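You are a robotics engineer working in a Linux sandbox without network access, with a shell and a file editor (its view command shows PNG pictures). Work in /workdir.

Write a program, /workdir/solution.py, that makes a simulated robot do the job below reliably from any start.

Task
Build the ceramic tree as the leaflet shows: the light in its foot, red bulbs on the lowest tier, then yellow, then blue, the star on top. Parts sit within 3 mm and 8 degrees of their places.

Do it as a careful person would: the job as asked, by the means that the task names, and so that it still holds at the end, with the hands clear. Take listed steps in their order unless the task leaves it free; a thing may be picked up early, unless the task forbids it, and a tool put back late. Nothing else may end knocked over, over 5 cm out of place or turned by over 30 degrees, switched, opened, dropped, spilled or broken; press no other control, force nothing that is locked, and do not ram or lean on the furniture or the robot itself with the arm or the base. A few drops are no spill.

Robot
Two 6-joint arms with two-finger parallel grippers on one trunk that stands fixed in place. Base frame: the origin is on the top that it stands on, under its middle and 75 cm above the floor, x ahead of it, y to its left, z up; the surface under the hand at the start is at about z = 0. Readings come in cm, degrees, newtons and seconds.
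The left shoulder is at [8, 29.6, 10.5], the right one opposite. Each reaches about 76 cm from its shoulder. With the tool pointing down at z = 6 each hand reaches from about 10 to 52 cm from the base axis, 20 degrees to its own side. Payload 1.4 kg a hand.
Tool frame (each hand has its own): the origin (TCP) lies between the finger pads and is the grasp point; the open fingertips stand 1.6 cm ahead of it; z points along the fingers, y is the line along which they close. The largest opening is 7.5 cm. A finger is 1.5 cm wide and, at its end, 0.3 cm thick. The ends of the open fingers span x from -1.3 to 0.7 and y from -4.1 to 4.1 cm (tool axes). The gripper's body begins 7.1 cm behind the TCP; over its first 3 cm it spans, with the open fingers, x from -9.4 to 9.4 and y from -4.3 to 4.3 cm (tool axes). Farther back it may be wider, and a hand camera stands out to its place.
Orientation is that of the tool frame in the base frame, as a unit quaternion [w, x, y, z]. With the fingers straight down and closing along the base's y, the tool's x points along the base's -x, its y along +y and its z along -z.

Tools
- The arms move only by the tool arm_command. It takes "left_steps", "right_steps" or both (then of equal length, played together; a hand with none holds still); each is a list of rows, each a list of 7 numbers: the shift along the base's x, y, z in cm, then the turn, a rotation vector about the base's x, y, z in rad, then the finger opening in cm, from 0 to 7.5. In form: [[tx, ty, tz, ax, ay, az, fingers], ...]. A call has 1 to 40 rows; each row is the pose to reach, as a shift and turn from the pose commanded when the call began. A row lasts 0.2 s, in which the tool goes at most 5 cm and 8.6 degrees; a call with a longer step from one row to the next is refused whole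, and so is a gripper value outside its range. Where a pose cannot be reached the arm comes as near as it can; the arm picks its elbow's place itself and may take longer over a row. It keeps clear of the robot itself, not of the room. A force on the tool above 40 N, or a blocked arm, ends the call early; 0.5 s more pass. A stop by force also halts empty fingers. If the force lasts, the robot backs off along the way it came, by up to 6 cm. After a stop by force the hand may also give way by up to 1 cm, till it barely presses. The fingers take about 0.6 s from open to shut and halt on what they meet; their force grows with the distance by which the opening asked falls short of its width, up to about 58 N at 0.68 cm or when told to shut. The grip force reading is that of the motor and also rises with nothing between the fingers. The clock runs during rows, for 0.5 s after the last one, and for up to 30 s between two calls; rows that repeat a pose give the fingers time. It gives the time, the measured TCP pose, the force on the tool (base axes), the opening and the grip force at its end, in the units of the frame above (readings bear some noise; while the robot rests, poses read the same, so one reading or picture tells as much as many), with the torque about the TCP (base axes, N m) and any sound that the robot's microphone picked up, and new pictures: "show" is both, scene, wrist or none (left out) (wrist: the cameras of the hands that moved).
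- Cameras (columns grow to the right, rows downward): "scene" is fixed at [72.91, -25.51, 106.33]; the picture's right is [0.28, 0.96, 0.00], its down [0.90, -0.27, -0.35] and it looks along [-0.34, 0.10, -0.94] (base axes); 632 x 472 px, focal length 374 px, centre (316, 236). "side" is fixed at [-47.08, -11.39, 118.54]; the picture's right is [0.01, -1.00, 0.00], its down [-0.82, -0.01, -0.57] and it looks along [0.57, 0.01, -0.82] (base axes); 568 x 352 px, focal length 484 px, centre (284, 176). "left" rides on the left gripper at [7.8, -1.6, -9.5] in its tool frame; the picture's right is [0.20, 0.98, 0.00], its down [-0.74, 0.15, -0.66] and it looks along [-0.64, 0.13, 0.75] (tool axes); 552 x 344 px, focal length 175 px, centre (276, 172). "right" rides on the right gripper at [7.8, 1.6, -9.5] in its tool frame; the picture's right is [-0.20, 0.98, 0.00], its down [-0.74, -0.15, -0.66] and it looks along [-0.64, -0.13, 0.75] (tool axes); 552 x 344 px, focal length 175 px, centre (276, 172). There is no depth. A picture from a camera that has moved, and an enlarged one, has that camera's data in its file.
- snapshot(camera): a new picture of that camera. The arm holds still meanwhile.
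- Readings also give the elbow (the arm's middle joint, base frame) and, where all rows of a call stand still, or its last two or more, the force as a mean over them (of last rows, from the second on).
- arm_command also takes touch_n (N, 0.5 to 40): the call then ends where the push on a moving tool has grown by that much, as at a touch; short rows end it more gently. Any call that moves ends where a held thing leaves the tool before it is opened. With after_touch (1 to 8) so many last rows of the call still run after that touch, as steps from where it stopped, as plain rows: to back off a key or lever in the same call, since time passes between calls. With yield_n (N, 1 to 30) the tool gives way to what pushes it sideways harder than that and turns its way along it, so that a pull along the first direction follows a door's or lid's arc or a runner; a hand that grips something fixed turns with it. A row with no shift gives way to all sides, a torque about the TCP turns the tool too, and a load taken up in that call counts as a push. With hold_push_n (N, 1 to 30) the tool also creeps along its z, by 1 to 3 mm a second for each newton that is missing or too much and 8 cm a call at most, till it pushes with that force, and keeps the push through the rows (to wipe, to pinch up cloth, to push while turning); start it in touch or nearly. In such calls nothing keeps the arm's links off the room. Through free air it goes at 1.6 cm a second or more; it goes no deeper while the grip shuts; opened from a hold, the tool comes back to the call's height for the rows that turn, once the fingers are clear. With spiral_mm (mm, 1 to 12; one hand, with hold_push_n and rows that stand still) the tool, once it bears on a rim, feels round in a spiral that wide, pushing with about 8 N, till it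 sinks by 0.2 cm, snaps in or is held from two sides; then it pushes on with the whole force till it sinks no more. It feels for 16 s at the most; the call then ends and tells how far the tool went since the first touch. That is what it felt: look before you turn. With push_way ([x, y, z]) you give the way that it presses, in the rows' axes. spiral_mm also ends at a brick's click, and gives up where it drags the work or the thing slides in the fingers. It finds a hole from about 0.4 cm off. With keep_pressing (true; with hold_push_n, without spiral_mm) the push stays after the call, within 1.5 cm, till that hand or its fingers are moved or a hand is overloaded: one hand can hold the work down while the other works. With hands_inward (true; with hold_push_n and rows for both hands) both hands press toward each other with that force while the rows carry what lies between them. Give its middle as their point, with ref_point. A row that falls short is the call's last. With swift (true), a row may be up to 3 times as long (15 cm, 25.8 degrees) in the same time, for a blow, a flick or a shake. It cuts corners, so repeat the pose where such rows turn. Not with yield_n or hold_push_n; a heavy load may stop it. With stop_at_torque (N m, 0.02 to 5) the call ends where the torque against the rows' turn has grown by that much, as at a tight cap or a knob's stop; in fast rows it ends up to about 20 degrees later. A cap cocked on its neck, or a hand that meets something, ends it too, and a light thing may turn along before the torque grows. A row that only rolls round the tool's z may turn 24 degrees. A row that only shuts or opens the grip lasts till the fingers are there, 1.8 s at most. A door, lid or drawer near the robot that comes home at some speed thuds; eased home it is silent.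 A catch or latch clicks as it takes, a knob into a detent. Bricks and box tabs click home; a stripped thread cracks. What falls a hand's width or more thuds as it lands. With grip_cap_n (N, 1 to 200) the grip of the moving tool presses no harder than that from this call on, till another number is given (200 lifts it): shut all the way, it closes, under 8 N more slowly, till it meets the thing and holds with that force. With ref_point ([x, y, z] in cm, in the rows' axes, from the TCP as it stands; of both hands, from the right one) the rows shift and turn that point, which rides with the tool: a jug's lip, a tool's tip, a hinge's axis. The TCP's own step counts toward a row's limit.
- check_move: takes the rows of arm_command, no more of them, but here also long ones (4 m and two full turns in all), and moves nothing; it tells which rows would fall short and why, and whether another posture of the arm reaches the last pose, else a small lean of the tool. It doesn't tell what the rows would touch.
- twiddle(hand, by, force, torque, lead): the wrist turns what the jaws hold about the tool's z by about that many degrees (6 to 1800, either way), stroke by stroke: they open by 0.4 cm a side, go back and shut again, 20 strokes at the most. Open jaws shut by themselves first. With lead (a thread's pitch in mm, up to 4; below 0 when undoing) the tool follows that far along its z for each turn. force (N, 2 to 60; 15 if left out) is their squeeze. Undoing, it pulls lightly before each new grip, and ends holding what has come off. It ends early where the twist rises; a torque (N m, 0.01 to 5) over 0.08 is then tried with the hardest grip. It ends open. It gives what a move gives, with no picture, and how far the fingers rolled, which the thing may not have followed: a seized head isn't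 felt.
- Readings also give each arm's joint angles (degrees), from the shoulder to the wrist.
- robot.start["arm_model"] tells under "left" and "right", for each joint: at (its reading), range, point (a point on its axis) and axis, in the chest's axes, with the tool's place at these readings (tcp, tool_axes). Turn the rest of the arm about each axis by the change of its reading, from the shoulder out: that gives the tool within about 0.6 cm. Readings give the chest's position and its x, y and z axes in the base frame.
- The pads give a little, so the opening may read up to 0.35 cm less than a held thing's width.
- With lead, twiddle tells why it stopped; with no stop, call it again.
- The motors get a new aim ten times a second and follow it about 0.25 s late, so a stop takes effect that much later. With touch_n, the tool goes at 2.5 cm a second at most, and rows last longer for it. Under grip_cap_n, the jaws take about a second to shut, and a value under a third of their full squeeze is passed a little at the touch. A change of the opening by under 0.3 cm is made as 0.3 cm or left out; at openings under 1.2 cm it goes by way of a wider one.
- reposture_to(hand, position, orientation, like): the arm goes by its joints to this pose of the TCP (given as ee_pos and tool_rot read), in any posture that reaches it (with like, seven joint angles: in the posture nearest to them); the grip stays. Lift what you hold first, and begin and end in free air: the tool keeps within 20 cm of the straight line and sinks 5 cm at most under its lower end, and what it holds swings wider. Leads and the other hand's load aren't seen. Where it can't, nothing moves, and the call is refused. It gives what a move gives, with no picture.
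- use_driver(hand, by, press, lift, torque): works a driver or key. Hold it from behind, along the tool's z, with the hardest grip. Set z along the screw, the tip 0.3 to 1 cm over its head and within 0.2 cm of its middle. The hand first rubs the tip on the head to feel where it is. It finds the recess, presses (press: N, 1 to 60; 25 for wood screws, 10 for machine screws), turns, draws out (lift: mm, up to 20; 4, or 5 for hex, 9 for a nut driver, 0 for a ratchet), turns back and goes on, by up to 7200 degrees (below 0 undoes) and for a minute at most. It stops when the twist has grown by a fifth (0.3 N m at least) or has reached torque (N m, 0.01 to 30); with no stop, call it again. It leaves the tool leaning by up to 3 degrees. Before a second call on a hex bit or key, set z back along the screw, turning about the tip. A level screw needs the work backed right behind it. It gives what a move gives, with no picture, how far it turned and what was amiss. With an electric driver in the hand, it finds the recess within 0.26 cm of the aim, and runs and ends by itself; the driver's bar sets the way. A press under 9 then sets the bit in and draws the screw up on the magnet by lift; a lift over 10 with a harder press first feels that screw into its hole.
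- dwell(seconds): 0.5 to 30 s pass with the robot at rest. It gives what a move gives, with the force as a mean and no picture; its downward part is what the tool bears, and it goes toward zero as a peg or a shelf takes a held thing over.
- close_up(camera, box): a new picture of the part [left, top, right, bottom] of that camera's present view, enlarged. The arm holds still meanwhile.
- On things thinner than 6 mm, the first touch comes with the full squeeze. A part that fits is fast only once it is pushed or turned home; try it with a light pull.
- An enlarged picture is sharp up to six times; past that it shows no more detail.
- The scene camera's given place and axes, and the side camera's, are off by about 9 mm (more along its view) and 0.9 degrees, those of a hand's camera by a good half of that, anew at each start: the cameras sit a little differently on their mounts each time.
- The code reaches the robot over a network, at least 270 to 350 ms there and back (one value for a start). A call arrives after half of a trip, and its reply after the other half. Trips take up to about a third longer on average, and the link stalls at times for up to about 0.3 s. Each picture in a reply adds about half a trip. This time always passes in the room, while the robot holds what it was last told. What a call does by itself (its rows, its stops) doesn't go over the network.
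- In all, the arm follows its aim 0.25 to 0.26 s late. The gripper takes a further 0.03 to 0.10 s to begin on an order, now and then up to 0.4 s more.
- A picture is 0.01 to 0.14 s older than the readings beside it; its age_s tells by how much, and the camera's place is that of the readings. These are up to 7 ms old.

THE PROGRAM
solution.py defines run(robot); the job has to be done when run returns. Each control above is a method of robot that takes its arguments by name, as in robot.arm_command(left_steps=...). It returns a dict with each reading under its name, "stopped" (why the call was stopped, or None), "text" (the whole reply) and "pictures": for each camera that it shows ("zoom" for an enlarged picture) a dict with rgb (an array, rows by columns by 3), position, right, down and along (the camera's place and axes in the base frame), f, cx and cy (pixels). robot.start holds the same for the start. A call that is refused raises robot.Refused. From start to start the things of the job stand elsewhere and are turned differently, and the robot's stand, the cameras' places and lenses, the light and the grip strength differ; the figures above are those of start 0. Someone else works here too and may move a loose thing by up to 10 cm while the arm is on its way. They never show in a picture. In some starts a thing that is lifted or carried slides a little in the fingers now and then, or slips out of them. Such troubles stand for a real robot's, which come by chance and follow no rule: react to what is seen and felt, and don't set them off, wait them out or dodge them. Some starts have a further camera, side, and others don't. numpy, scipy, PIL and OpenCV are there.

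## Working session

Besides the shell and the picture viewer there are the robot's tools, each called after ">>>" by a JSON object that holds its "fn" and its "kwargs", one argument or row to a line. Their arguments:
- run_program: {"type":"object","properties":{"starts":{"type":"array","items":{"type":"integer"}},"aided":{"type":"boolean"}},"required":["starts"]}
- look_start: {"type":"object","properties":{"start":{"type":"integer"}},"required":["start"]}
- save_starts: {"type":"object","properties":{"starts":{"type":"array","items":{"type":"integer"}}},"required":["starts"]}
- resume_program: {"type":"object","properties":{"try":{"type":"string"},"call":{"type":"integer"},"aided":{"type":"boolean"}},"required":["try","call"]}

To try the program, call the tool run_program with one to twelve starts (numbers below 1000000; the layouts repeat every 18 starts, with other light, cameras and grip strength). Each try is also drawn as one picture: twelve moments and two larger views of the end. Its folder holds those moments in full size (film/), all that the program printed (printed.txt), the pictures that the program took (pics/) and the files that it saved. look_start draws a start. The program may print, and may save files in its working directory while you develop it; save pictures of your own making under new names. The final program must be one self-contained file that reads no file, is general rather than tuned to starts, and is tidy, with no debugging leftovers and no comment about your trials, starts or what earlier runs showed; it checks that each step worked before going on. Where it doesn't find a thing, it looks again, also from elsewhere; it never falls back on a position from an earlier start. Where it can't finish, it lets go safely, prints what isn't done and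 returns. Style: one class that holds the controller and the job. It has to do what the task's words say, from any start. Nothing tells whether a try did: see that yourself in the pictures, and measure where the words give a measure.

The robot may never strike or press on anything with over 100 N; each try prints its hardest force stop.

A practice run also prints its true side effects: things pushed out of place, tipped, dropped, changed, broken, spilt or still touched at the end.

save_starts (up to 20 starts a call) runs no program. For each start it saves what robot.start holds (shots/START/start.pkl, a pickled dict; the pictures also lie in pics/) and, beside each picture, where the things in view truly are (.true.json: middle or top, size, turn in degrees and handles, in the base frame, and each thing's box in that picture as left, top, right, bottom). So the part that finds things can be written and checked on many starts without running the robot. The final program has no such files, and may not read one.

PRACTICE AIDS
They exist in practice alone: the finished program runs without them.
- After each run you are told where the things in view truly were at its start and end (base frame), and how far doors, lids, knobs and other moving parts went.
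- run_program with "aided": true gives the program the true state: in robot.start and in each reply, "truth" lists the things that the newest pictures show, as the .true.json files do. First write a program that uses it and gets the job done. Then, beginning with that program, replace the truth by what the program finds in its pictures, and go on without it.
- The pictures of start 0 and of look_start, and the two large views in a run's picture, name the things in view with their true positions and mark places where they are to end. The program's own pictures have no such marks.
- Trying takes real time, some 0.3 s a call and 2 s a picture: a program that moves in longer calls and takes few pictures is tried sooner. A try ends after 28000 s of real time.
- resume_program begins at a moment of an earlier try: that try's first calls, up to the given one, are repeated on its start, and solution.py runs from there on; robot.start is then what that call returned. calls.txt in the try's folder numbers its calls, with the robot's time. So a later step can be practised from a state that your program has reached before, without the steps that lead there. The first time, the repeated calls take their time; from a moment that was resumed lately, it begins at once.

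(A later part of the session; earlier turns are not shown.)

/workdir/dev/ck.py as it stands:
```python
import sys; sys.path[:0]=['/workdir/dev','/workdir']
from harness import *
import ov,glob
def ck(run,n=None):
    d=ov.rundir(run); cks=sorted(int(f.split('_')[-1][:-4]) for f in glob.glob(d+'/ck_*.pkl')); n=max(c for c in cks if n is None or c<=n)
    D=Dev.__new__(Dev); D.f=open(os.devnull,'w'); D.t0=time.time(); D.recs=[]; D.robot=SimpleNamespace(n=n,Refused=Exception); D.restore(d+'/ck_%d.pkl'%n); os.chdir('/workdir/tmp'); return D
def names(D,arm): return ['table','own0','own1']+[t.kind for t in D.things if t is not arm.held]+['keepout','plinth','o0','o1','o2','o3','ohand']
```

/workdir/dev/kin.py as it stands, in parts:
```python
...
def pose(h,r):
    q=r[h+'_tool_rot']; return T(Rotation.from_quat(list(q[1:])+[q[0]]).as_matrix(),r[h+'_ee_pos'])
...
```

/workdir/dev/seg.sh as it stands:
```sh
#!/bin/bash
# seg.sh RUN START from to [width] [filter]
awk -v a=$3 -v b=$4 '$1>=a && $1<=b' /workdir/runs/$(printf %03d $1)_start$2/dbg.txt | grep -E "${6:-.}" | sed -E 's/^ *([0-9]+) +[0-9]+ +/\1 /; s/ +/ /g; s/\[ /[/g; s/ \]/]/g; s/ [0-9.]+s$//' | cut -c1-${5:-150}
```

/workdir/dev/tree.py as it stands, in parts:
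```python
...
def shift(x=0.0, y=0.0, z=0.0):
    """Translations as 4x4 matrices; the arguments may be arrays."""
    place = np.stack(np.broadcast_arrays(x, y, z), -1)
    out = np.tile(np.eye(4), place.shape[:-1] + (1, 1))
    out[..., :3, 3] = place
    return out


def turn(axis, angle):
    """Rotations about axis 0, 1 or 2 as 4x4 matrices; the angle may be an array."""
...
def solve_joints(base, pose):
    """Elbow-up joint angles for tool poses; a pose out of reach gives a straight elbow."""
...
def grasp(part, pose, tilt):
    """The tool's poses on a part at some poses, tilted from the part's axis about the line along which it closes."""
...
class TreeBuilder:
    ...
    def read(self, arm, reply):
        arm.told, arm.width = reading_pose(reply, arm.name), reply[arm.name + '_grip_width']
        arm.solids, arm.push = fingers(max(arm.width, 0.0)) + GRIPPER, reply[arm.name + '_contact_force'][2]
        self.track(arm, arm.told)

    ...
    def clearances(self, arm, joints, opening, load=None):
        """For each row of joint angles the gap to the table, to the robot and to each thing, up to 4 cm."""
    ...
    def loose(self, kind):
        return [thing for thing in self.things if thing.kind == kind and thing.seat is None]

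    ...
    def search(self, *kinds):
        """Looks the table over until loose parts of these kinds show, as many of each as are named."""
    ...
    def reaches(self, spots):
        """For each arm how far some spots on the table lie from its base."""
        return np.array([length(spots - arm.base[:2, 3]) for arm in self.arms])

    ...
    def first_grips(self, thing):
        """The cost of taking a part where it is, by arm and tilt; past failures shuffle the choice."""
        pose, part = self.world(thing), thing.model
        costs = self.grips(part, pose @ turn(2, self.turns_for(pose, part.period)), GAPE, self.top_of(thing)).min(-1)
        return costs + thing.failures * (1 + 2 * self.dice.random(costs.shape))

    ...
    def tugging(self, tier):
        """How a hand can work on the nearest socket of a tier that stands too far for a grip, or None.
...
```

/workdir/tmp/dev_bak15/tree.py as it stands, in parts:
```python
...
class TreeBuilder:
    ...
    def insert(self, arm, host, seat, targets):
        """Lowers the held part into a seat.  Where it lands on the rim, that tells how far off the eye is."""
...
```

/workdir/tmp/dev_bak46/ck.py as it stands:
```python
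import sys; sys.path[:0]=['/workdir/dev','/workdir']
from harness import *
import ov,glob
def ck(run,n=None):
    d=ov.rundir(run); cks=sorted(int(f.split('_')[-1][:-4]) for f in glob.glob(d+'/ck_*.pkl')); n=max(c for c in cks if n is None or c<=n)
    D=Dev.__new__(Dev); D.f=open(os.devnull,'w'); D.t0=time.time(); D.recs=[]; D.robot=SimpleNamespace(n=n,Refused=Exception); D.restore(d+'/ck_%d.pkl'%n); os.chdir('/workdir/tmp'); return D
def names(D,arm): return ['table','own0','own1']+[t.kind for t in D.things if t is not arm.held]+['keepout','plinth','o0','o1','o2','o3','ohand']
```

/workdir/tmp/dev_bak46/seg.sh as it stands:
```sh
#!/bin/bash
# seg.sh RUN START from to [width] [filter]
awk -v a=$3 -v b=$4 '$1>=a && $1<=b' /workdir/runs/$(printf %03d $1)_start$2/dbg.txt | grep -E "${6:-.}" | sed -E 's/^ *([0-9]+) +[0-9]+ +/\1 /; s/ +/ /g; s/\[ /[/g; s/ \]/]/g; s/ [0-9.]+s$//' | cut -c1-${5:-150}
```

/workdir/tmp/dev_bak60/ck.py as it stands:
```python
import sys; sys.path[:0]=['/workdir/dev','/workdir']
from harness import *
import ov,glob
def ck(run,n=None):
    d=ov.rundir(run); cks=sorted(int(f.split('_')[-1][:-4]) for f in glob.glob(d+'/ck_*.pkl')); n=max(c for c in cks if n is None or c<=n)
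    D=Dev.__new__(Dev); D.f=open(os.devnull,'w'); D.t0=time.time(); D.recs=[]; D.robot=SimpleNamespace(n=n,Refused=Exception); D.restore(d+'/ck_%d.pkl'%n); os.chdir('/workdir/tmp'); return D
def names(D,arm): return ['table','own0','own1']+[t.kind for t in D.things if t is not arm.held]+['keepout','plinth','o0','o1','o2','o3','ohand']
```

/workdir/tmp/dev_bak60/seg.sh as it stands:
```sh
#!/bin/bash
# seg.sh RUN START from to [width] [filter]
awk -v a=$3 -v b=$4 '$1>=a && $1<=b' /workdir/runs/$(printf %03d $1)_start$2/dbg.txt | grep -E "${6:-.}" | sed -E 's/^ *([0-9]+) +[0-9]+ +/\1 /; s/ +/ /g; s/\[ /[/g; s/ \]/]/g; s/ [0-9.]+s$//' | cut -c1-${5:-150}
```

```bash
cd /workdir; export OMP_NUM_THREADS=1; cat > tmp/t1.py <<'E'
import sys; sys.path.insert(0,'/workdir/dev')
from ck import *
def fin(g): return [(int(a),round(TILTS[k]/DEG),float(round(g[a,k],1))) for a,k in zip(*np.isfinite(g).nonzero())]
for run,n,kind in (('60:141',374,'yellow bulb'),('60:149',544,'blue bulb')):
    D=ck(run,n); t=D.loose(kind)[0]; print(t.pose[:3,3],t.pose[:3,2],D.reaches(t.pose[:2,3]),fin(D.first_grips(t)))
    arm=D.arms[1]; part=t.model
    for tl,tn in ((90,0),(60,0),(45,0),(120,0),(-90,180),(-60,180),(-120,180)):
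        p=grasp(part,t.pose@turn(2,tn*DEG),tl*DEG); j=solve_joints(arm.base,np.array([p,shift(z=4)@p])); c=D.clearances(arm,j,part.width+GAPE)[:,0]
        print(tl,tn,p[:3,2],(j/DEG).round()[0],(j/DEG).round()[1][2:4],[(n,float(round(x,2))) for n,x in zip(names(D,arm),c) if x<0.3])
E
python3 tmp/t1.py; bash dev/seg.sh 60 141 203 217 150;  bash dev/seg.sh 60 141 338 351 150
```

```text
[ 54.95 -29.34   0.58] [-0.87  0.49 -0.01] [76.96 48.86] []
90 0 [ 0.01 -0.   -1.  ] [   5.   40.   78.   63.    0. -145.] [71. 71.] [('table', 0.25), ('large tier', -0.01), ('medium tier', -1.17), ('red bulb', -1.0)]
60 0 [ 0.44 -0.25 -0.86] [  13.   26.  113.   18.   20. -142.] [109.  27.] [('table', 0.27), ('large tier', -3.99), ('medium tier', -5.13), ('foot', -2.14), ('light', -0.66), ('red bulb', -1.24), ('yellow bulb', -0.18)]
45 0 [ 0.62 -0.35 -0.7 ] [  16.   26.  126.   -6.   30. -144.] [123.   3.] [('table', -1.39), ('large tier', -6.24), ('medium tier', -7.01), ('foot', -3.38), ('light', -3.19), ('yellow bulb', -0.6), ('yellow bulb', -1.12), ('red bulb', -0.67), ('yellow bulb', -2.93)]
120 0 [-0.43  0.24 -0.87] [  -0.   76.   14.  118.  -14. -154.] [ 14. 122.] [('table', -0.36), ('yellow bulb', 0.26)]
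-90 180 [ 0.01 -0.   -1.  ] [ 0. 60. 42. 79.  0. 30.] [24. 92.] [('table', 0.25)]
-60 180 [ 0.44 -0.25 -0.86] [ 6. 32. 92. 31. 17. 32.] [86. 40.] [('large tier', -2.55), ('medium tier', -1.75), ('foot', 0.25), ('light', -0.69)]
-120 180 [-0.43  0.24 -0.87] [ -4.  82.  14. 113. -12.  23.] [ 14. 117.] [('table', -0.96), ('foot', 0.0), ('yellow bulb', -0.35)]
[ 57.86 -15.37   0.6 ] [-0.03 -1.   -0.01] [69.29 53.01] []
90 0 [ 0.    0.01 -1.  ] [  8.  74.  14.  93.  -1. 100.] [14. 97.] [('table', 0.23), ('small tier', -4.4), ('yellow bulb', -1.67), ('blue bulb', -0.27), ('blue bulb', -3.83), ('medium tier', -1.45)]
60 0 [ 0.01  0.51 -0.86] [ -1.  63.  45.  72. -31.  91.] [35. 81.] [('table', 0.27), ('blue bulb', -0.61)]
45 0 [ 0.02  0.72 -0.7 ] [ -4.  66.  47.  70. -46.  87.] [41. 77.] [('table', -1.44), ('small tier', 0.27), ('blue bulb', -0.51)]
120 0 [-0.01 -0.49 -0.87] [ 18.  75.  14. 103.  27. 112.] [ 14. 107.] [('table', -0.72), ('small tier', -4.01), ('yellow bulb', -2.72), ('yellow bulb', 0.04), ('blue bulb', -2.07), ('blue bulb', -2.9), ('blue bulb', -1.58), ('medium tier', -1.88)]
-90 180 [ 0.    0.01 -1.  ] [ 17.  74.  14.  93.  -1. -72.] [14. 97.] [('table', -0.31), ('small tier', -4.57), ('yellow bulb', -2.57), ('blue bulb', -1.85), ('blue bulb', -2.73), ('blue bulb', -1.94), ('medium tier', -1.67), ('blue bulb', -0.35)]
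-60 180 [ 0.01  0.51 -0.86] [  8.  64.  32.  79. -30. -79.] [14. 92.] [('small tier', -1.03), ('blue bulb', -1.78)]
-120 180 [-0.01 -0.49 -0.87] [ 24.  80.  14. 101.  26. -61.] [ 14. 105.] [('table', -0.77), ('small tier', -3.08), ('yellow bulb', -2.57), ('yellow bulb', -3.04), ('blue bulb', -2.71), ('blue bulb', -2.09), ('large tier', -0.03), ('medium tier', -2.07)]
203 slide [0. 0. 6.] miss [0.19 -0.25 -0.63] F [-1. 1. -0.] w 1.09
204 pic right f699 yellow:1.00/0 blue:1.00/3
205 route right [35.5 -25.8 17.5] [6. -3. 97. 66. -12. -28.] miss [-0.22 -0.1 0.51]
206 pic right f302 medium:0.86/0 yellow:1.00/0 large:0.89/1 foot:0.94/1 tip:0.86/1 yellow:1.00/0 red:1.00/0 red:1.00/0 blue:0.92/0 board:1.00/1
207 alight [0.27 0.06 -4.01] miss [0.03 0.05 -0.02] F [1. -0. 1.] w 1.09
208 pic right f508 medium:0.89/4 yellow:1.00/0 large:0.87/1 yellow:1.00/0 red:1.00/0 red:1.00/0
209 alight [0. 0.07 0.07] miss [0.1 -0.01 -0.15] F [0. -1. 1.] w 1.09
210 pic right f509 medium:0.89/0 yellow:1.00/0 large:0.92/1 yellow:1.00/0 red:1.00/0 red:1.00/0
211 alight [-0.1 0.01 0.13] miss [0.03 -0.02 -0.01] F [-0. -0. 1.] w 1.05
212 pic right f509 medium:0.87/0 yellow:1.00/0 large:0.88/1 yellow:1.00/0 red:1.00/0 red:1.00/0
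212 REL aligned [0. -0.03 1.52] tilt [0.06 0.02] yaw 0.0 sd [0.06 0.02 0.05] host [39.55 -21.12 8.43] ht 0.2
213 slide [0. 0. -1.72] miss [-0.41 -0.19 0.56] F [0. -2. 7.] w 1.09
214 slide [0. -0. -0.86] miss [0. -0.02 0.5] F [-2. -2. 6.] w 1.05
214 REL down [-0.37 -0.27 0.] tilt [-0.19 1.04] yaw -0.6 sd [0.1 0.07 0.1] host [39.55 -21.12 8.43] ht 0.2
215 release -> 1.76 [-0.09 -0.09 -0.1]
216 slide [0. -0. 4.08] miss [-0.21 0.04 -0.26] F [-1. -0. -1.] w 1.76
217 pic right f699 yellow:0.72/11 large:0.75/3 !medium:0.49/8 yellow:1.00/0 red:0.98/1
217 REL released [-0.25 -0.15 -0.85] tilt [-4.48 -2.27] yaw -0.1 sd [0.1 0.06 0.16] host [39.55 -21.12 8.43] ht 0.2
217 MISHAP advance RuntimeError the yellow bulb does not sit right
217 PLAN yellow bulb [29. 2.2 0.] right tilt 22 cost 3.4 -> medium tier 1 [35.1 -17.4 9.1]
338 pic right f501 medium:0.71/3 yellow:1.00/0
339 alight [-0.23 0.01 0.08] miss [0.14 0.02 0.01] F [-1. 0. 1.] w 1.05
340 pic right f489 medium:0.71/3 yellow:1.00/0
341 alight [-0.2 -0.04 0.01] miss [-0.23 0.01 -0.42] F [1. -0. 1.] w 1.05
342 pic right f542 medium:0.71/2 yellow:0.98/0
343 alight [0.14 -0.03 0.41] miss [-0.02 0.09 0.22] F [1. 1. 1.] w 1.05
344 pic right f485 medium:0.76/1 yellow:1.00/0
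344 REL aligned [0.07 0.08 1.75] tilt [-0.02 -0.04] yaw -0.2 sd [0.07 0.03 0.04] host [40.05 -20.95 8.48] ht 0.1
345 slide [-0. 0. -1.95] miss [0.2 0.01 0.69] F [1. -0. 1.] w 1.05
346 slide [0. 0. -0.99] miss [0.31 -0.01 0.48] F [1. 0. 2.] w 1.05
346 REL down [0.69 0.09 -0.01] tilt [-1.93 1.16] yaw -0.2 sd [0.1 0.09 0.11] host [40.05 -20.95 8.48] ht 0.1
347 release -> 1.76 [0.07 0. 0.03]
348 slide [-0. 0. 4.08] miss [0.13 0.04 -0.17] F [1. 1. -1.] w 1.76
349 pic right f571 !yellow:0.27/2 !yellow:0.27/1 medium:0.67/8
350 route right [40.7 -25.3 22.] [9. -3. 92. 56. 5. 8.] miss [-0.12 -0.08 0.02]
351 pic right f699 !yellow:0.04/1 !yellow:0.29/9 medium:0.70/5 yellow:1.00/0 0.1s +yellow[55.4 -29.1 0.6]
```

```bash
cd /workdir; export OMP_NUM_THREADS=1; python3 dev/ov.py 60:141 3 430 210 212 217 -212 -217 344 >/dev/null
```

```text
(no output)
```

View /workdir/tmp/m.png

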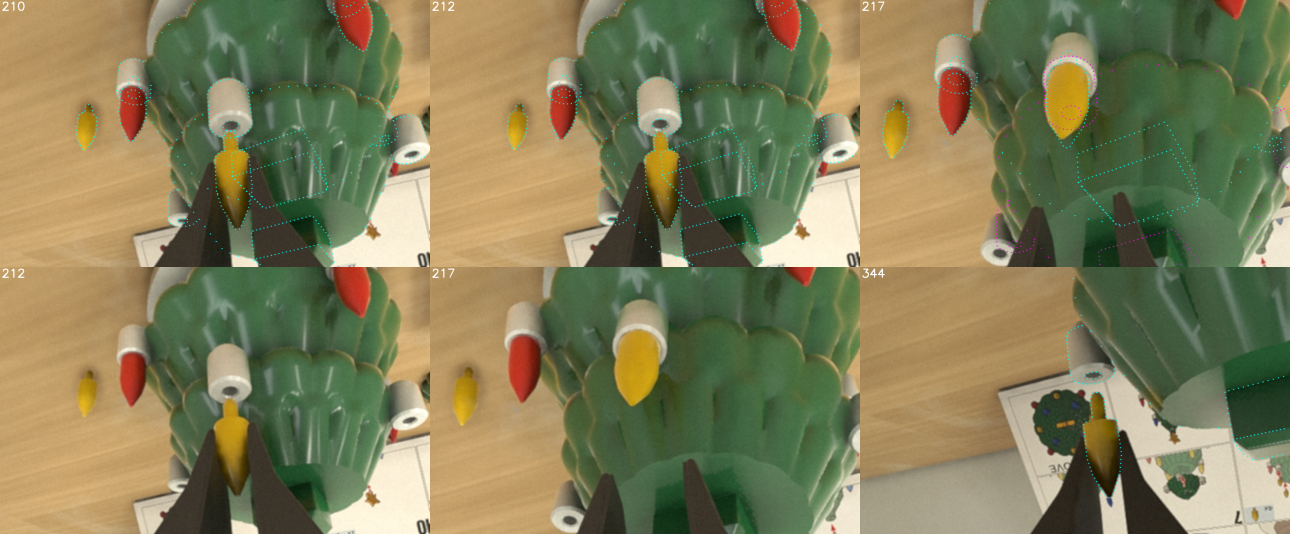

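```bash
cd /workdir; cat > tmp/ins.py <<'E'
import re,glob,sys,numpy as np
num=lambda s:[float(x) for x in re.findall(r'-?\d+\.?\d*',s)]
rows=[]
for run in sys.argv[1:]:
  for f in sorted(glob.glob('/workdir/runs/%03d_*/dbg.txt'%int(run))):
    L=open(f).read().split('\n'); kind=None; F0=0
    for i,l in enumerate(L):
        if ' PLAN ' in l: kind=l.split('PLAN ')[1].split('[')[0].strip(); dest=l.split('-> ')[-1].split(' ')[0]; tilt=re.search(r'tilt (-?\d+)',l); tilt=int(tilt.group(1)) if tilt else 0
        if ' F [' in l and 'REL' not in l: F=num(l.split(' F [')[1].split(']')[0])
        if 'REL aligned' in l:
            F0=F; sl=[]; j=i+1
            while j<len(L) and 'REL down' not in L[j] and 'MISHAP' not in L[j]:
                if 'slide' in L[j]: sl.append((num(L[j].split('miss')[1].split(']')[0]),num(L[j].split(' F [')[1].split(']')[0])))
                j+=1
            if j>=len(L) or 'REL down' not in L[j]: continue
            down=num(L[j].split('down')[1].split(']')[0]); rel='release' in L[j+1]; out=None
            if rel:
                for k in range(j+1,min(j+12,len(L))):
                    if 'REL released' in L[k]: out=num(L[k].split('released')[1].split(']')[0]); break
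                    if 'MISHAP' in L[k]: out='gone'; break
            rows.append((f.split('/')[-2],int(l.split()[0]),kind,dest,tilt,sl[0][0][2]-0.2,sl[0][1][2]-F0[2],len(sl),down,sl[-1][1][2]-F0[2],rel,out))
for name,sel in (('bulb',lambda r:'bulb' in r[2] and r[3]!='table'),('star',lambda r:r[2]=='star'),('tier',lambda r:'tier' in r[2] and r[3]!='table'),('tip',lambda r:r[2]=='tip'),('light',lambda r:r[2]=='light')):
    R=[r for r in rows if sel(r)]; h=np.array([r[5] for r in R]); p=np.array([r[6] for r in R])
    print(name,len(R),'h',np.histogram(h,[-1,-.1,0,.1,.2,.3,.4,.5,.6,.8,1,3])[0],'push(h<.3)',np.histogram(p[h<.3],[-9,0,2,4,6,8,10,15,50])[0])
    for r in R:
        if 0.27<r[5]<(0.85 if name in('bulb','star') else 1.2): print('   ',r[0][:3],r[0][-3:],r[1],r[2][:6],r[3],r[4],'h %.2f p %.0f n%d'%r[5:8],r[8],'p %.0f'%r[9],r[10],r[11])
E
python3 tmp/ins.py 45 46 60
```

```text
bulb 462 h [  4 181 196  21   7   5   5   4   4  26   9] push(h<.3) [ 11 144 186  67   1   0   0   0]
    045 101 141 red bu large 7 h 0.84 p 9 n1 [0.14, 0.04, 0.84] p 9 False None
    045 101 149 red bu large 7 h 0.76 p 7 n1 [-0.1, -0.2, 0.76] p 7 False None
    045 102 458 blue b small 38 h 0.58 p 0 n1 [0.12, 0.04, 0.59] p 0 False None
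    045 106 187 red bu large 22 h 0.52 p 6 n1 [0.35, -0.09, 0.52] p 6 False None
    045 107 374 blue b small 30 h 0.31 p -1 n1 [0.04, -0.01, 0.32] p -1 True [-0.04, -0.03, 0.03]
    045 t98 127 red bu large 15 h 0.36 p 6 n1 [-0.18, -0.11, 0.36] p 6 False None
    045 t98 245 yellow medium 22 h 0.84 p -1 n1 [0.11, 0.02, 0.85] p -1 False None
    046 110 209 red bu large 7 h 0.82 p 6 n1 [0.16, -0.2, 0.82] p 6 False None
    046 111 332 yellow medium 68 h 0.84 p 1 n1 [0.08, -0.15, 0.86] p 1 False None
    046 114 227 red bu large 22 h 0.45 p 7 n1 [0.18, -0.18, 0.45] p 7 False None
    046 127 170 red bu large 15 h 0.43 p 5 n1 [-0.34, -0.03, 0.43] p 5 False None
    046 127 178 red bu large 15 h 0.40 p 7 n1 [-0.31, 0.06, 0.4] p 7 False None
    046 128 160 red bu large 22 h 0.61 p 5 n1 [0.18, 0.01, 0.62] p 5 False None
    046 129 126 red bu large 15 h 0.42 p 8 n1 [-0.35, -0.04, 0.42] p 8 False None
    046 132 628 blue b small 82 h 0.34 p 1 n1 [-0.02, 0.02, 0.34] p 1 True [-0.02, 0.05, -0.01]
    060 134 332 blue b small 22 h 0.28 p 4 n1 [0.14, -0.14, 0.28] p 4 False None
    060 134 340 blue b small 22 h 0.28 p 4 n1 [0.12, -0.0, 0.28] p 4 True [-0.02, 0.03, 0.05]
    060 138 217 red bu large 22 h 0.59 p 5 n1 [0.25, -0.1, 0.59] p 5 False None
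    060 139 172 red bu large 22 h 0.43 p 1 n2 [0.09, -0.02, -0.06] p 3 True [0.04, -0.05, 0.01]
    060 141 212 yellow medium 22 h 0.36 p 6 n2 [-0.37, -0.27, 0.0] p 5 True [-0.25, -0.15, -0.85]
    060 141 344 yellow medium 38 h 0.49 p 0 n2 [0.69, 0.09, -0.01] p 1 True gone
    060 143 139 red bu large 22 h 0.63 p 4 n1 [0.09, 0.12, 0.63] p 4 False None
    060 143 147 red bu large 22 h 0.65 p 8 n1 [0.05, 0.11, 0.66] p 8 False None
    060 149 247 red bu large 7 h 0.59 p 7 n1 [-0.24, -0.22, 0.59] p 7 False None
star 45 h [ 0  8 20  1  0  0  1  0  0  2 13] push(h<.3) [ 2 23  4  0  0  0  0  0]
    046 111 687 star tip 38 h 0.42 p 1 n1 [-0.19, -0.29, 0.43] p 1 True [0.04, -0.03, -0.01]
tier 118 h [ 0 20 74  6  0  1  1  2  0  0 14] push(h<.3) [ 1 34 52 13  0  0  0  0]
    046 113 188 large  foot 60 h 1.05 p 3 n1 [0.87, 0.01, 1.08] p 3 False None
    046 132 186 large  foot 60 h 0.48 p 7 n1 [0.34, 0.03, 0.49] p 7 False None
    046 132 190 large  foot 60 h 0.55 p 4 n1 [0.02, 0.1, 0.55] p 4 False None
    046 132 196 large  foot 60 h 0.33 p 6 n1 [0.06, 0.03, 0.34] p 6 True [-0.04, 0.05, 0.02]
    046 132 386 medium large 99 h 1.18 p 4 n1 [0.22, 0.07, 1.19] p 4 False None
    060 149 353 medium large 52 h 0.57 p 0 n2 [-0.01, -0.14, 0.22] p 2 True [-0.0, -0.02, 0.0]
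tip 91 h [ 0  0 17 12  0  1  0  3  0  0 58] push(h<.3) [ 0 11 16  2  0  0  0  0]
    045 104 422 tip small 38 h 0.31 p -1 n1 [0.08, 0.04, 0.32] p -1 True [-0.07, 0.0, 0.02]
    046 111 615 tip table 99 h 0.59 p 3 n1 [-0.3, 0.06, 0.29] p 3 True [0.02, 0.03, 0.18]
    046 114 629 tip small 45 h 0.59 p -1 n1 [-0.02, 0.03, 0.59] p -1 False None
    046 114 671 tip small 45 h 0.55 p 0 n1 [0.08, 0.02, 0.56] p 0 False None
light 38 h [ 0  0 18 15  2  3  0  0  0  0  0] push(h<.3) [ 0  1  8 21  5  0  0  0]
    045 106 48 light foot 15 h 0.34 p 5 n1 [-0.01, 0.01, 0.34] p 5 False None
    045 106 54 light foot 15 h 0.35 p 7 n1 [0.05, -0.01, 0.35] p 7 False None
    045 106 58 light foot 15 h 0.36 p 6 n1 [0.05, -0.05, 0.36] p 6 True [0.02, -0.01, 0.18]
```

```bash
cd /workdir; export OMP_NUM_THREADS=1; bash dev/seg.sh 60 149 107 143 260 | grep -v "pic scene" | sed -E 's/(large|small|medium|foot|tip|light|star|board|red):[0-9.]+\/[0-9]+ //g' | cut -c1-150 | head -50; cat > tmp/t1.py <<'E'
import sys; sys.path.insert(0,'/workdir/dev')
from ck import *
for n in (107,124):
    D=ck('60:149',n); t=D.loose('large tier')[0]; l=D.tugging(t); arm=l.arm
    for name,off in (('above',3*Z-4*l.away),('stand',0.5*Z-2.2*l.away),('hold',0*Z),('half',l.stroke/2),('end',l.stroke)):
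        p=shift(*off)@t.pose@l.hold; c=D.clearances(arm,solve_joints(arm.base,p[None]),l.opening)[:,0]
        print(n,name,p[:3,3],(p@arm.camera.pose)[:3,3],[(k,float(round(x,2))) for k,x in zip(names(D,arm),c) if x<1.5])
E
python3 tmp/t1.py
```

```text
107 pic right f684 foot:0.94/0
107 REL released [-0.03 0.06 0.15] tilt [0.16 0.04] yaw -0.0 sd [0.07 0.03 0.1] host [31.98 -23.94 -0.02] ht 0.2
107 PLAN tug large tier [79.13 -15.33 0.] 0.0 [-0.84 -8.18 -0.] cost -11.4
108 route right [68.7 -11.2 5.1] [15. 51. 66. 7. -4. 20.] miss [0.04 0.01 0.52]
109 pic right f174 medium:0.74/3
110 route right [68.7 -11. 4.6] [17. 53. 60. 14. 4. 18.] miss [0.08 -0. 0.02]
111 pic right f174 medium:0.73/1
112 slide [1.66 0.32 -2.51] miss [0.07 -0.25 0.21] F [-4. -1. 0.] w 0.0
113 pic right f626 !!!large:0.42/8
114 slide [-0.04 0.23 -0.26] miss [-0.07 0.04 -0.22] F [-1. -1. 0.] w 0.0
115 pic right f635 !!!large:0.43/1
116 tug [2.23 0.37 -0.3] miss [0.13 0.04 -0.02] F [-5. -1. 0.] w 0.0
117 grip -> 0.0 25.3
118 slide [-0.84 -8.17 0.] miss [0.2 1.94 0.47] F [2. 2. 1.] w 0.0
119 release -> 0.0 [-0.09 0.32 0.17]
120 slide [0. -0. 6.] miss [0.03 -0.18 -0.17] F [-1. 1. 0.] w 0.0
121 pic right f174 !!medium:0.16/1
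121 SEARCH large tier
122 pic right f174 !!medium:0.21/1
123 route right [26.1 -46.4 39.9] [-40. -26. 77. 64. 0. -0.] miss [-0.16 0.07 -0.48]
124 PLAN tug large tier [79.94 -17.82 -0.] 2.4 [-11.81 -1.97 -0.] cost -10.2
125 route right [68.9 -17.2 5.4] [16. 52. 60. 19. 23. 26.] miss [0.11 0.1 0.68]
126 pic right f174 large:0.66/1
127 route right [68.8 -17.1 4.4] [16. 52. 61. 18. 22. 26.] miss [-0.02 0.11 -0.3]
128 pic right f174 !large:0.66/1
129 slide [1.76 0.01 -2.17] miss [0.14 -0.13 0.34] F [-4. -2. -0.] w 2.41
130 pic right f626 !!!large:0.42/2
131 slide [-0.14 0.11 -0.38] miss [0. -0.02 -0.09] F [-2. -0. 0.] w 2.41
132 SWAY 0.34 deg 0.08 cm
132 pic right f633 !!!large:0.36/3
133 tug [2.18 0.24 -1.61] miss [0.1 0.22 0.95] F [-6. -1. 2.] w 2.41
134 grip -> 1.65 28.1
136 slide [-11.73 -1.91 0.48] miss [0.43 -0.1 -0.1] F [4. 1. 1.] w 1.43
137 release -> 2.43 [0.02 -0.09 -0.13]
138 slide [0. 0. 6.] miss [-0.16 0.05 -0.94] F [0. 0. -0.] w 2.43
139 pic right f174 blue:0.97/0
139 SEARCH large tier
140 pic right f174 blue:0.95/2
141 route right [26.3 -46.3 40.9] [-40. -25. 74. 65. -1. 0.] miss [0.04 0.23 0.55]
142 PLAN large tier [69.5 -18.4 -0.] right tilt 60 cost 23.9 -> table None [56. 8. 0.]
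143 route right [69.3 -19. 12.7] [2. 59. 33. 40. -41. -30.] miss [0.2 -0.16 0.6]
107 above [ 68.7  -11.18   4.54] [ 56.11 -10.52   4.78] []
107 stand [ 70.46 -10.82   2.04] [ 57.87 -10.16   2.28] [('table', 0.8), ('large tier', 0.87)]
107 hold [ 72.62 -10.39   1.54] [60.03 -9.72  1.78] [('table', 0.3), ('large tier', 0.14)]
107 half [ 72.2  -14.47   1.54] [ 59.61 -13.81   1.78] [('table', 0.3), ('large tier', -0.51), ('blue bulb', -1.22)]
107 end [ 71.78 -18.56   1.54] [ 59.19 -17.9    1.78] [('table', 0.3), ('large tier', 0.38)]
124 above [ 68.79 -17.25   4.74] [ 57.52 -11.62   4.75] []
124 stand [ 70.56 -16.96   2.24] [ 59.29 -11.32   2.25] [('table', 0.84), ('large tier', 0.29)]
124 hold [ 72.73 -16.6    1.74] [ 61.46 -10.96   1.75] [('table', 0.34), ('large tier', -0.15)]
124 half [ 66.83 -17.58   1.74] [ 55.56 -11.94   1.75] [('table', 0.34)]
124 end [ 60.93 -18.56   1.74] [ 49.66 -12.93   1.75] [('table', 0.34), ('yellow bulb', 0.39)]
```

```bash
cd /workdir; wc -l dev/p*.py; cat dev/p7_plan.py
```

```text
   381 dev/p1_geom.py
   283 dev/p2_things.py
   223 dev/p3_filter.py
   328 dev/p4_vision.py
   191 dev/p5_motion.py
   114 dev/p6_job.py
   138 dev/p7_plan.py
   199 dev/p8_hands.py
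   203 dev/p9_job.py
  2060 total

    # ------------------------------------------------------------ planning

    @staticmethod
    def turns_for(pose, period):
        """The turns about its own axis at which a part at a pose can be gripped."""
        return np.arange(0, 2 * np.pi - DEG, np.pi if abs(pose[2, 2]) < 0.9 else period or TURNS[1])

    def grips(self, part, poses, gape, focus):
        """The cost of having the hand on a part at some poses, by arm, tilt and pose."""
        tools = grasp(part, poses, TILTS.reshape(-1, *(poses.ndim - 2) * [1]))
        return np.array([self.strain(arm, tools, part.width + gape, focus, part.depth + 3, weight=part.weight)
                         for arm in self.arms])

    def stations(self, part, host, poses, seat=None):
        """Poses at one place where a part may be put; at each it may be turned in all the ways that look alike."""
        final = seat is not None
        turns = TURNS[::6] if final and part.period else self.turns_for(poses[0], part.period)
        seats = poses[:, None] @ turn(2, turns)
        places = self.world(host) @ seats
        focus = places[0, 0, :3, 3] + Z * (part.depth + 0.3) if host and part.radius < 2.5 else None
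        costs = np.max([self.grips(part, places @ turn(2, key * part.period), part.parting if final else GAPE, focus)
                        .min(-1) for key in range(part.keys if final else 1)], 0)
        if host:
            # A peg is ill judged when seen end on, a wider part when seen level.
            tilts = TILTS[:, None] / DEG
            costs += 3 * np.exp(-((tilts + 39) / 18) ** 2) if part.pegged else np.maximum(abs(tilts) - 46, 0)
        return [SimpleNamespace(host=host, seats=seats[k], seat=seat, focus=focus, costs=costs[..., k],
                                onward=0.0 if final else np.inf) for k in range(len(poses))]

    def seatings(self, arm, station):
        """The cost of each way in which the part can be turned at a station, held as it is."""
        part = arm.held.model
        poses = shift(z=0.4) @ self.world(station.host) @ station.seats @ inverse(arm.held.pose)
        return self.strain(arm, poses, part.width + part.parting, station.focus, part.depth + 1.5, weight=part.weight)

    def room_at(self, spots, radius, moving):
        """The room that a moving thing of some radius would have around it at some spots."""
        obstacles = [(self.world(thing), thing.solids) for thing in self.things if thing is not moving]
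        obstacles += [(np.eye(4), STAND)] + [(arm.frames[0], LIMBS[0]) for arm in self.arms]
        return np.min([gaps(spots[:, None], np.zeros(1), *pair, radius + 6) for pair in obstacles], 0) - radius

    def free_spots(self, radius, moving):
        """Bare places of the table among those where things have stood, with the room around each."""
        spots = GROUND[self.on_table(GROUND, radius + 2)]
        edges = ConvexHull(self.places).equations
        spots = spots[(spots[:, :2] @ edges[:, :2].T + edges[:, 2]).max(1) < 2]
        room = self.room_at(spots, radius, moving)
        return spots[room > 1.5, :2], room[room > 1.5]

    def reaches(self, spots):
        """For each arm how far some spots on the table lie from its base."""
        return np.array([length(spots - arm.base[:2, 3]) for arm in self.arms])

    def unhandiness(self, spots):
        """For each arm how ill some spots suit it to work at: too near, too far or too close to the stand."""
        return ((self.reaches(spots) - 35) / 5.5) ** 2 + (np.maximum(28 - length(spots), 0) / 4) ** 2

    def stops(self, thing):
        """Places where a part may wait to be taken in another way or by the other hand."""
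        part, board, stops = thing.model, self.one('board'), []
        if board and part.pegged:
            others = np.array([self.world(other)[:3, 3] for other in self.things if other not in (thing, board)])
            for hole in shift(*board.model.holes[::2].T, BOARD_TOP - part.depth):
                if length(others - (board.pose @ hole)[:3, 3]).min() > 3:
                    stops += self.stations(part, board, hole[None])
        if len(part.lays):
            spots, room = self.free_spots(max(part.radius, 3.0), thing)
            costs = np.array([(1, 0), (0, 1), (1, 1)]) @ self.unhandiness(spots) - room * (1 + part.radius / 5)
            for k in np.unique(np.argsort(costs)[:, :2]):
                stops += self.stations(part, None, shift(*spots[k]) @ part.lays)
        return stops

    def first_grips(self, thing):
        """The cost of taking a part where it is, by arm and tilt; past failures shuffle the choice."""
        pose, part = self.world(thing), thing.model
        costs = self.grips(part, pose @ turn(2, self.turns_for(pose, part.period)), GAPE, self.top_of(thing)).min(-1)
        return costs + thing.failures * (1 + 2 * self.dice.random(costs.shape))

    def legs(self, thing, stations):
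        """For each station the cheapest way of bringing a part there."""
        if thing.parent in self.arms:
            ways = [(self.seatings(thing.parent, station).min(), thing.parent, None) for station in stations]
        else:
            totals = self.first_grips(thing) + [station.costs for station in stations]
            best = [np.unravel_index(total.argmin(), total.shape) for total in totals]
            ways = [(total.min(), self.arms[arm], TILTS[tilt]) for total, (arm, tilt) in zip(totals, best)]
        return [SimpleNamespace(thing=thing, station=station, cost=cost + station.onward, arm=arm, tilt=tilt)
                for station, (cost, arm, tilt) in zip(stations, ways)]

    def plan(self, things, goals):
        """The first leg of the cheapest way from one of some parts to one of some stations, or None.

        A part that has failed to go in as it is held is put down first.
        """
        direct = cheapest(leg for thing in things for leg in self.legs(thing, goals))
        stuck = things[0].parent in self.arms and things[0].failures > 1
        if direct and direct.cost < 2 * LEG and not stuck:
            return direct
        stops = self.stops(things[0])
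        for _ in range(3):
            ahead = np.min([station.costs + station.onward for station in goals + stops], 0)
            for stop in stops:
                stop.onward = LEG + (stop.costs + ahead).min()
        relayed = cheapest(leg for thing in things for leg in self.legs(thing, stops)) if stops else None
        return relayed if relayed and stuck else cheapest((direct, relayed))

    def tugging(self, tier):
        """How a hand can work on the nearest socket of a tier that stands too far for a grip, or None.

        It pinches the socket and pulls; one that lies too far aside is first swept round with shut fingers.
        The hand is rolled as far as it takes to keep its camera off the table.
        """
        reaches = self.reaches(tier.pose[:2, 3])
        if tier.parent or not tier.kind.endswith('tier') or reaches.min() < HANDY_REACH + 2:
            return None
        arm, legs = self.arms[reaches.argmin()], []
        heading = np.arctan2(*(tier.pose - arm.base)[1::-1, 3])
        away, left = turn(2, heading)[:3, :2].T
        socket = min(tier.model.sockets @ tier.pose[:3, :3].T, key=lambda socket: socket @ away)
        opening, point, stroke = 2.4, socket, -max(reaches.min() - HANDY_REACH, 5) * away
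        if abs(aside := socket @ left) > 0.45 * length(socket):
            opening, point = 0.0, socket + 1.6 * np.sign(aside) * left
            stroke = -1.6 * aside * left - 0.5 * abs(aside) * away
        swings, tilts, rolls = np.mgrid[-22.5:23:7.5, 31:70:1.5, -45:46:7.5].reshape(3, -1) * DEG
        holds = attitude(heading + swings, tilts) @ turn(2, rolls) @ shift(-FINGER[0, 1], 0, -FINGER[0, 0])
        holds = shift(z=0.3 + opening / 2 * abs(holds[:, 2, 1])) @ holds
        poses = shift(*tier.pose[:3, 3] + point + 0.45 * away) @ holds
        cost = self.strain(arm, poses, opening, room=-0.4) + (2 + 10 * opening) * rolls ** 2
        cost[(poses @ arm.camera.pose)[:, 2, 3] < 1.7] = np.inf
        for share in (0.4, 0.6, 0.8, 1.0):
            if self.room_at(tier.pose[None, :3, 3] + Z + share * stroke, tier.model.radius, tier) < -0.5:
                break
            if opening:
                cost = np.maximum(cost, self.strain(arm, shift(*share * stroke) @ poses, opening, room=-0.4))
            legs.append(SimpleNamespace(thing=tier, arm=arm, away=away, opening=opening, stroke=share * stroke,
                                        hold=inverse(tier.pose) @ poses[cost.argmin()], cost=cost.min() - 15 * share))
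        return cheapest(legs)
```

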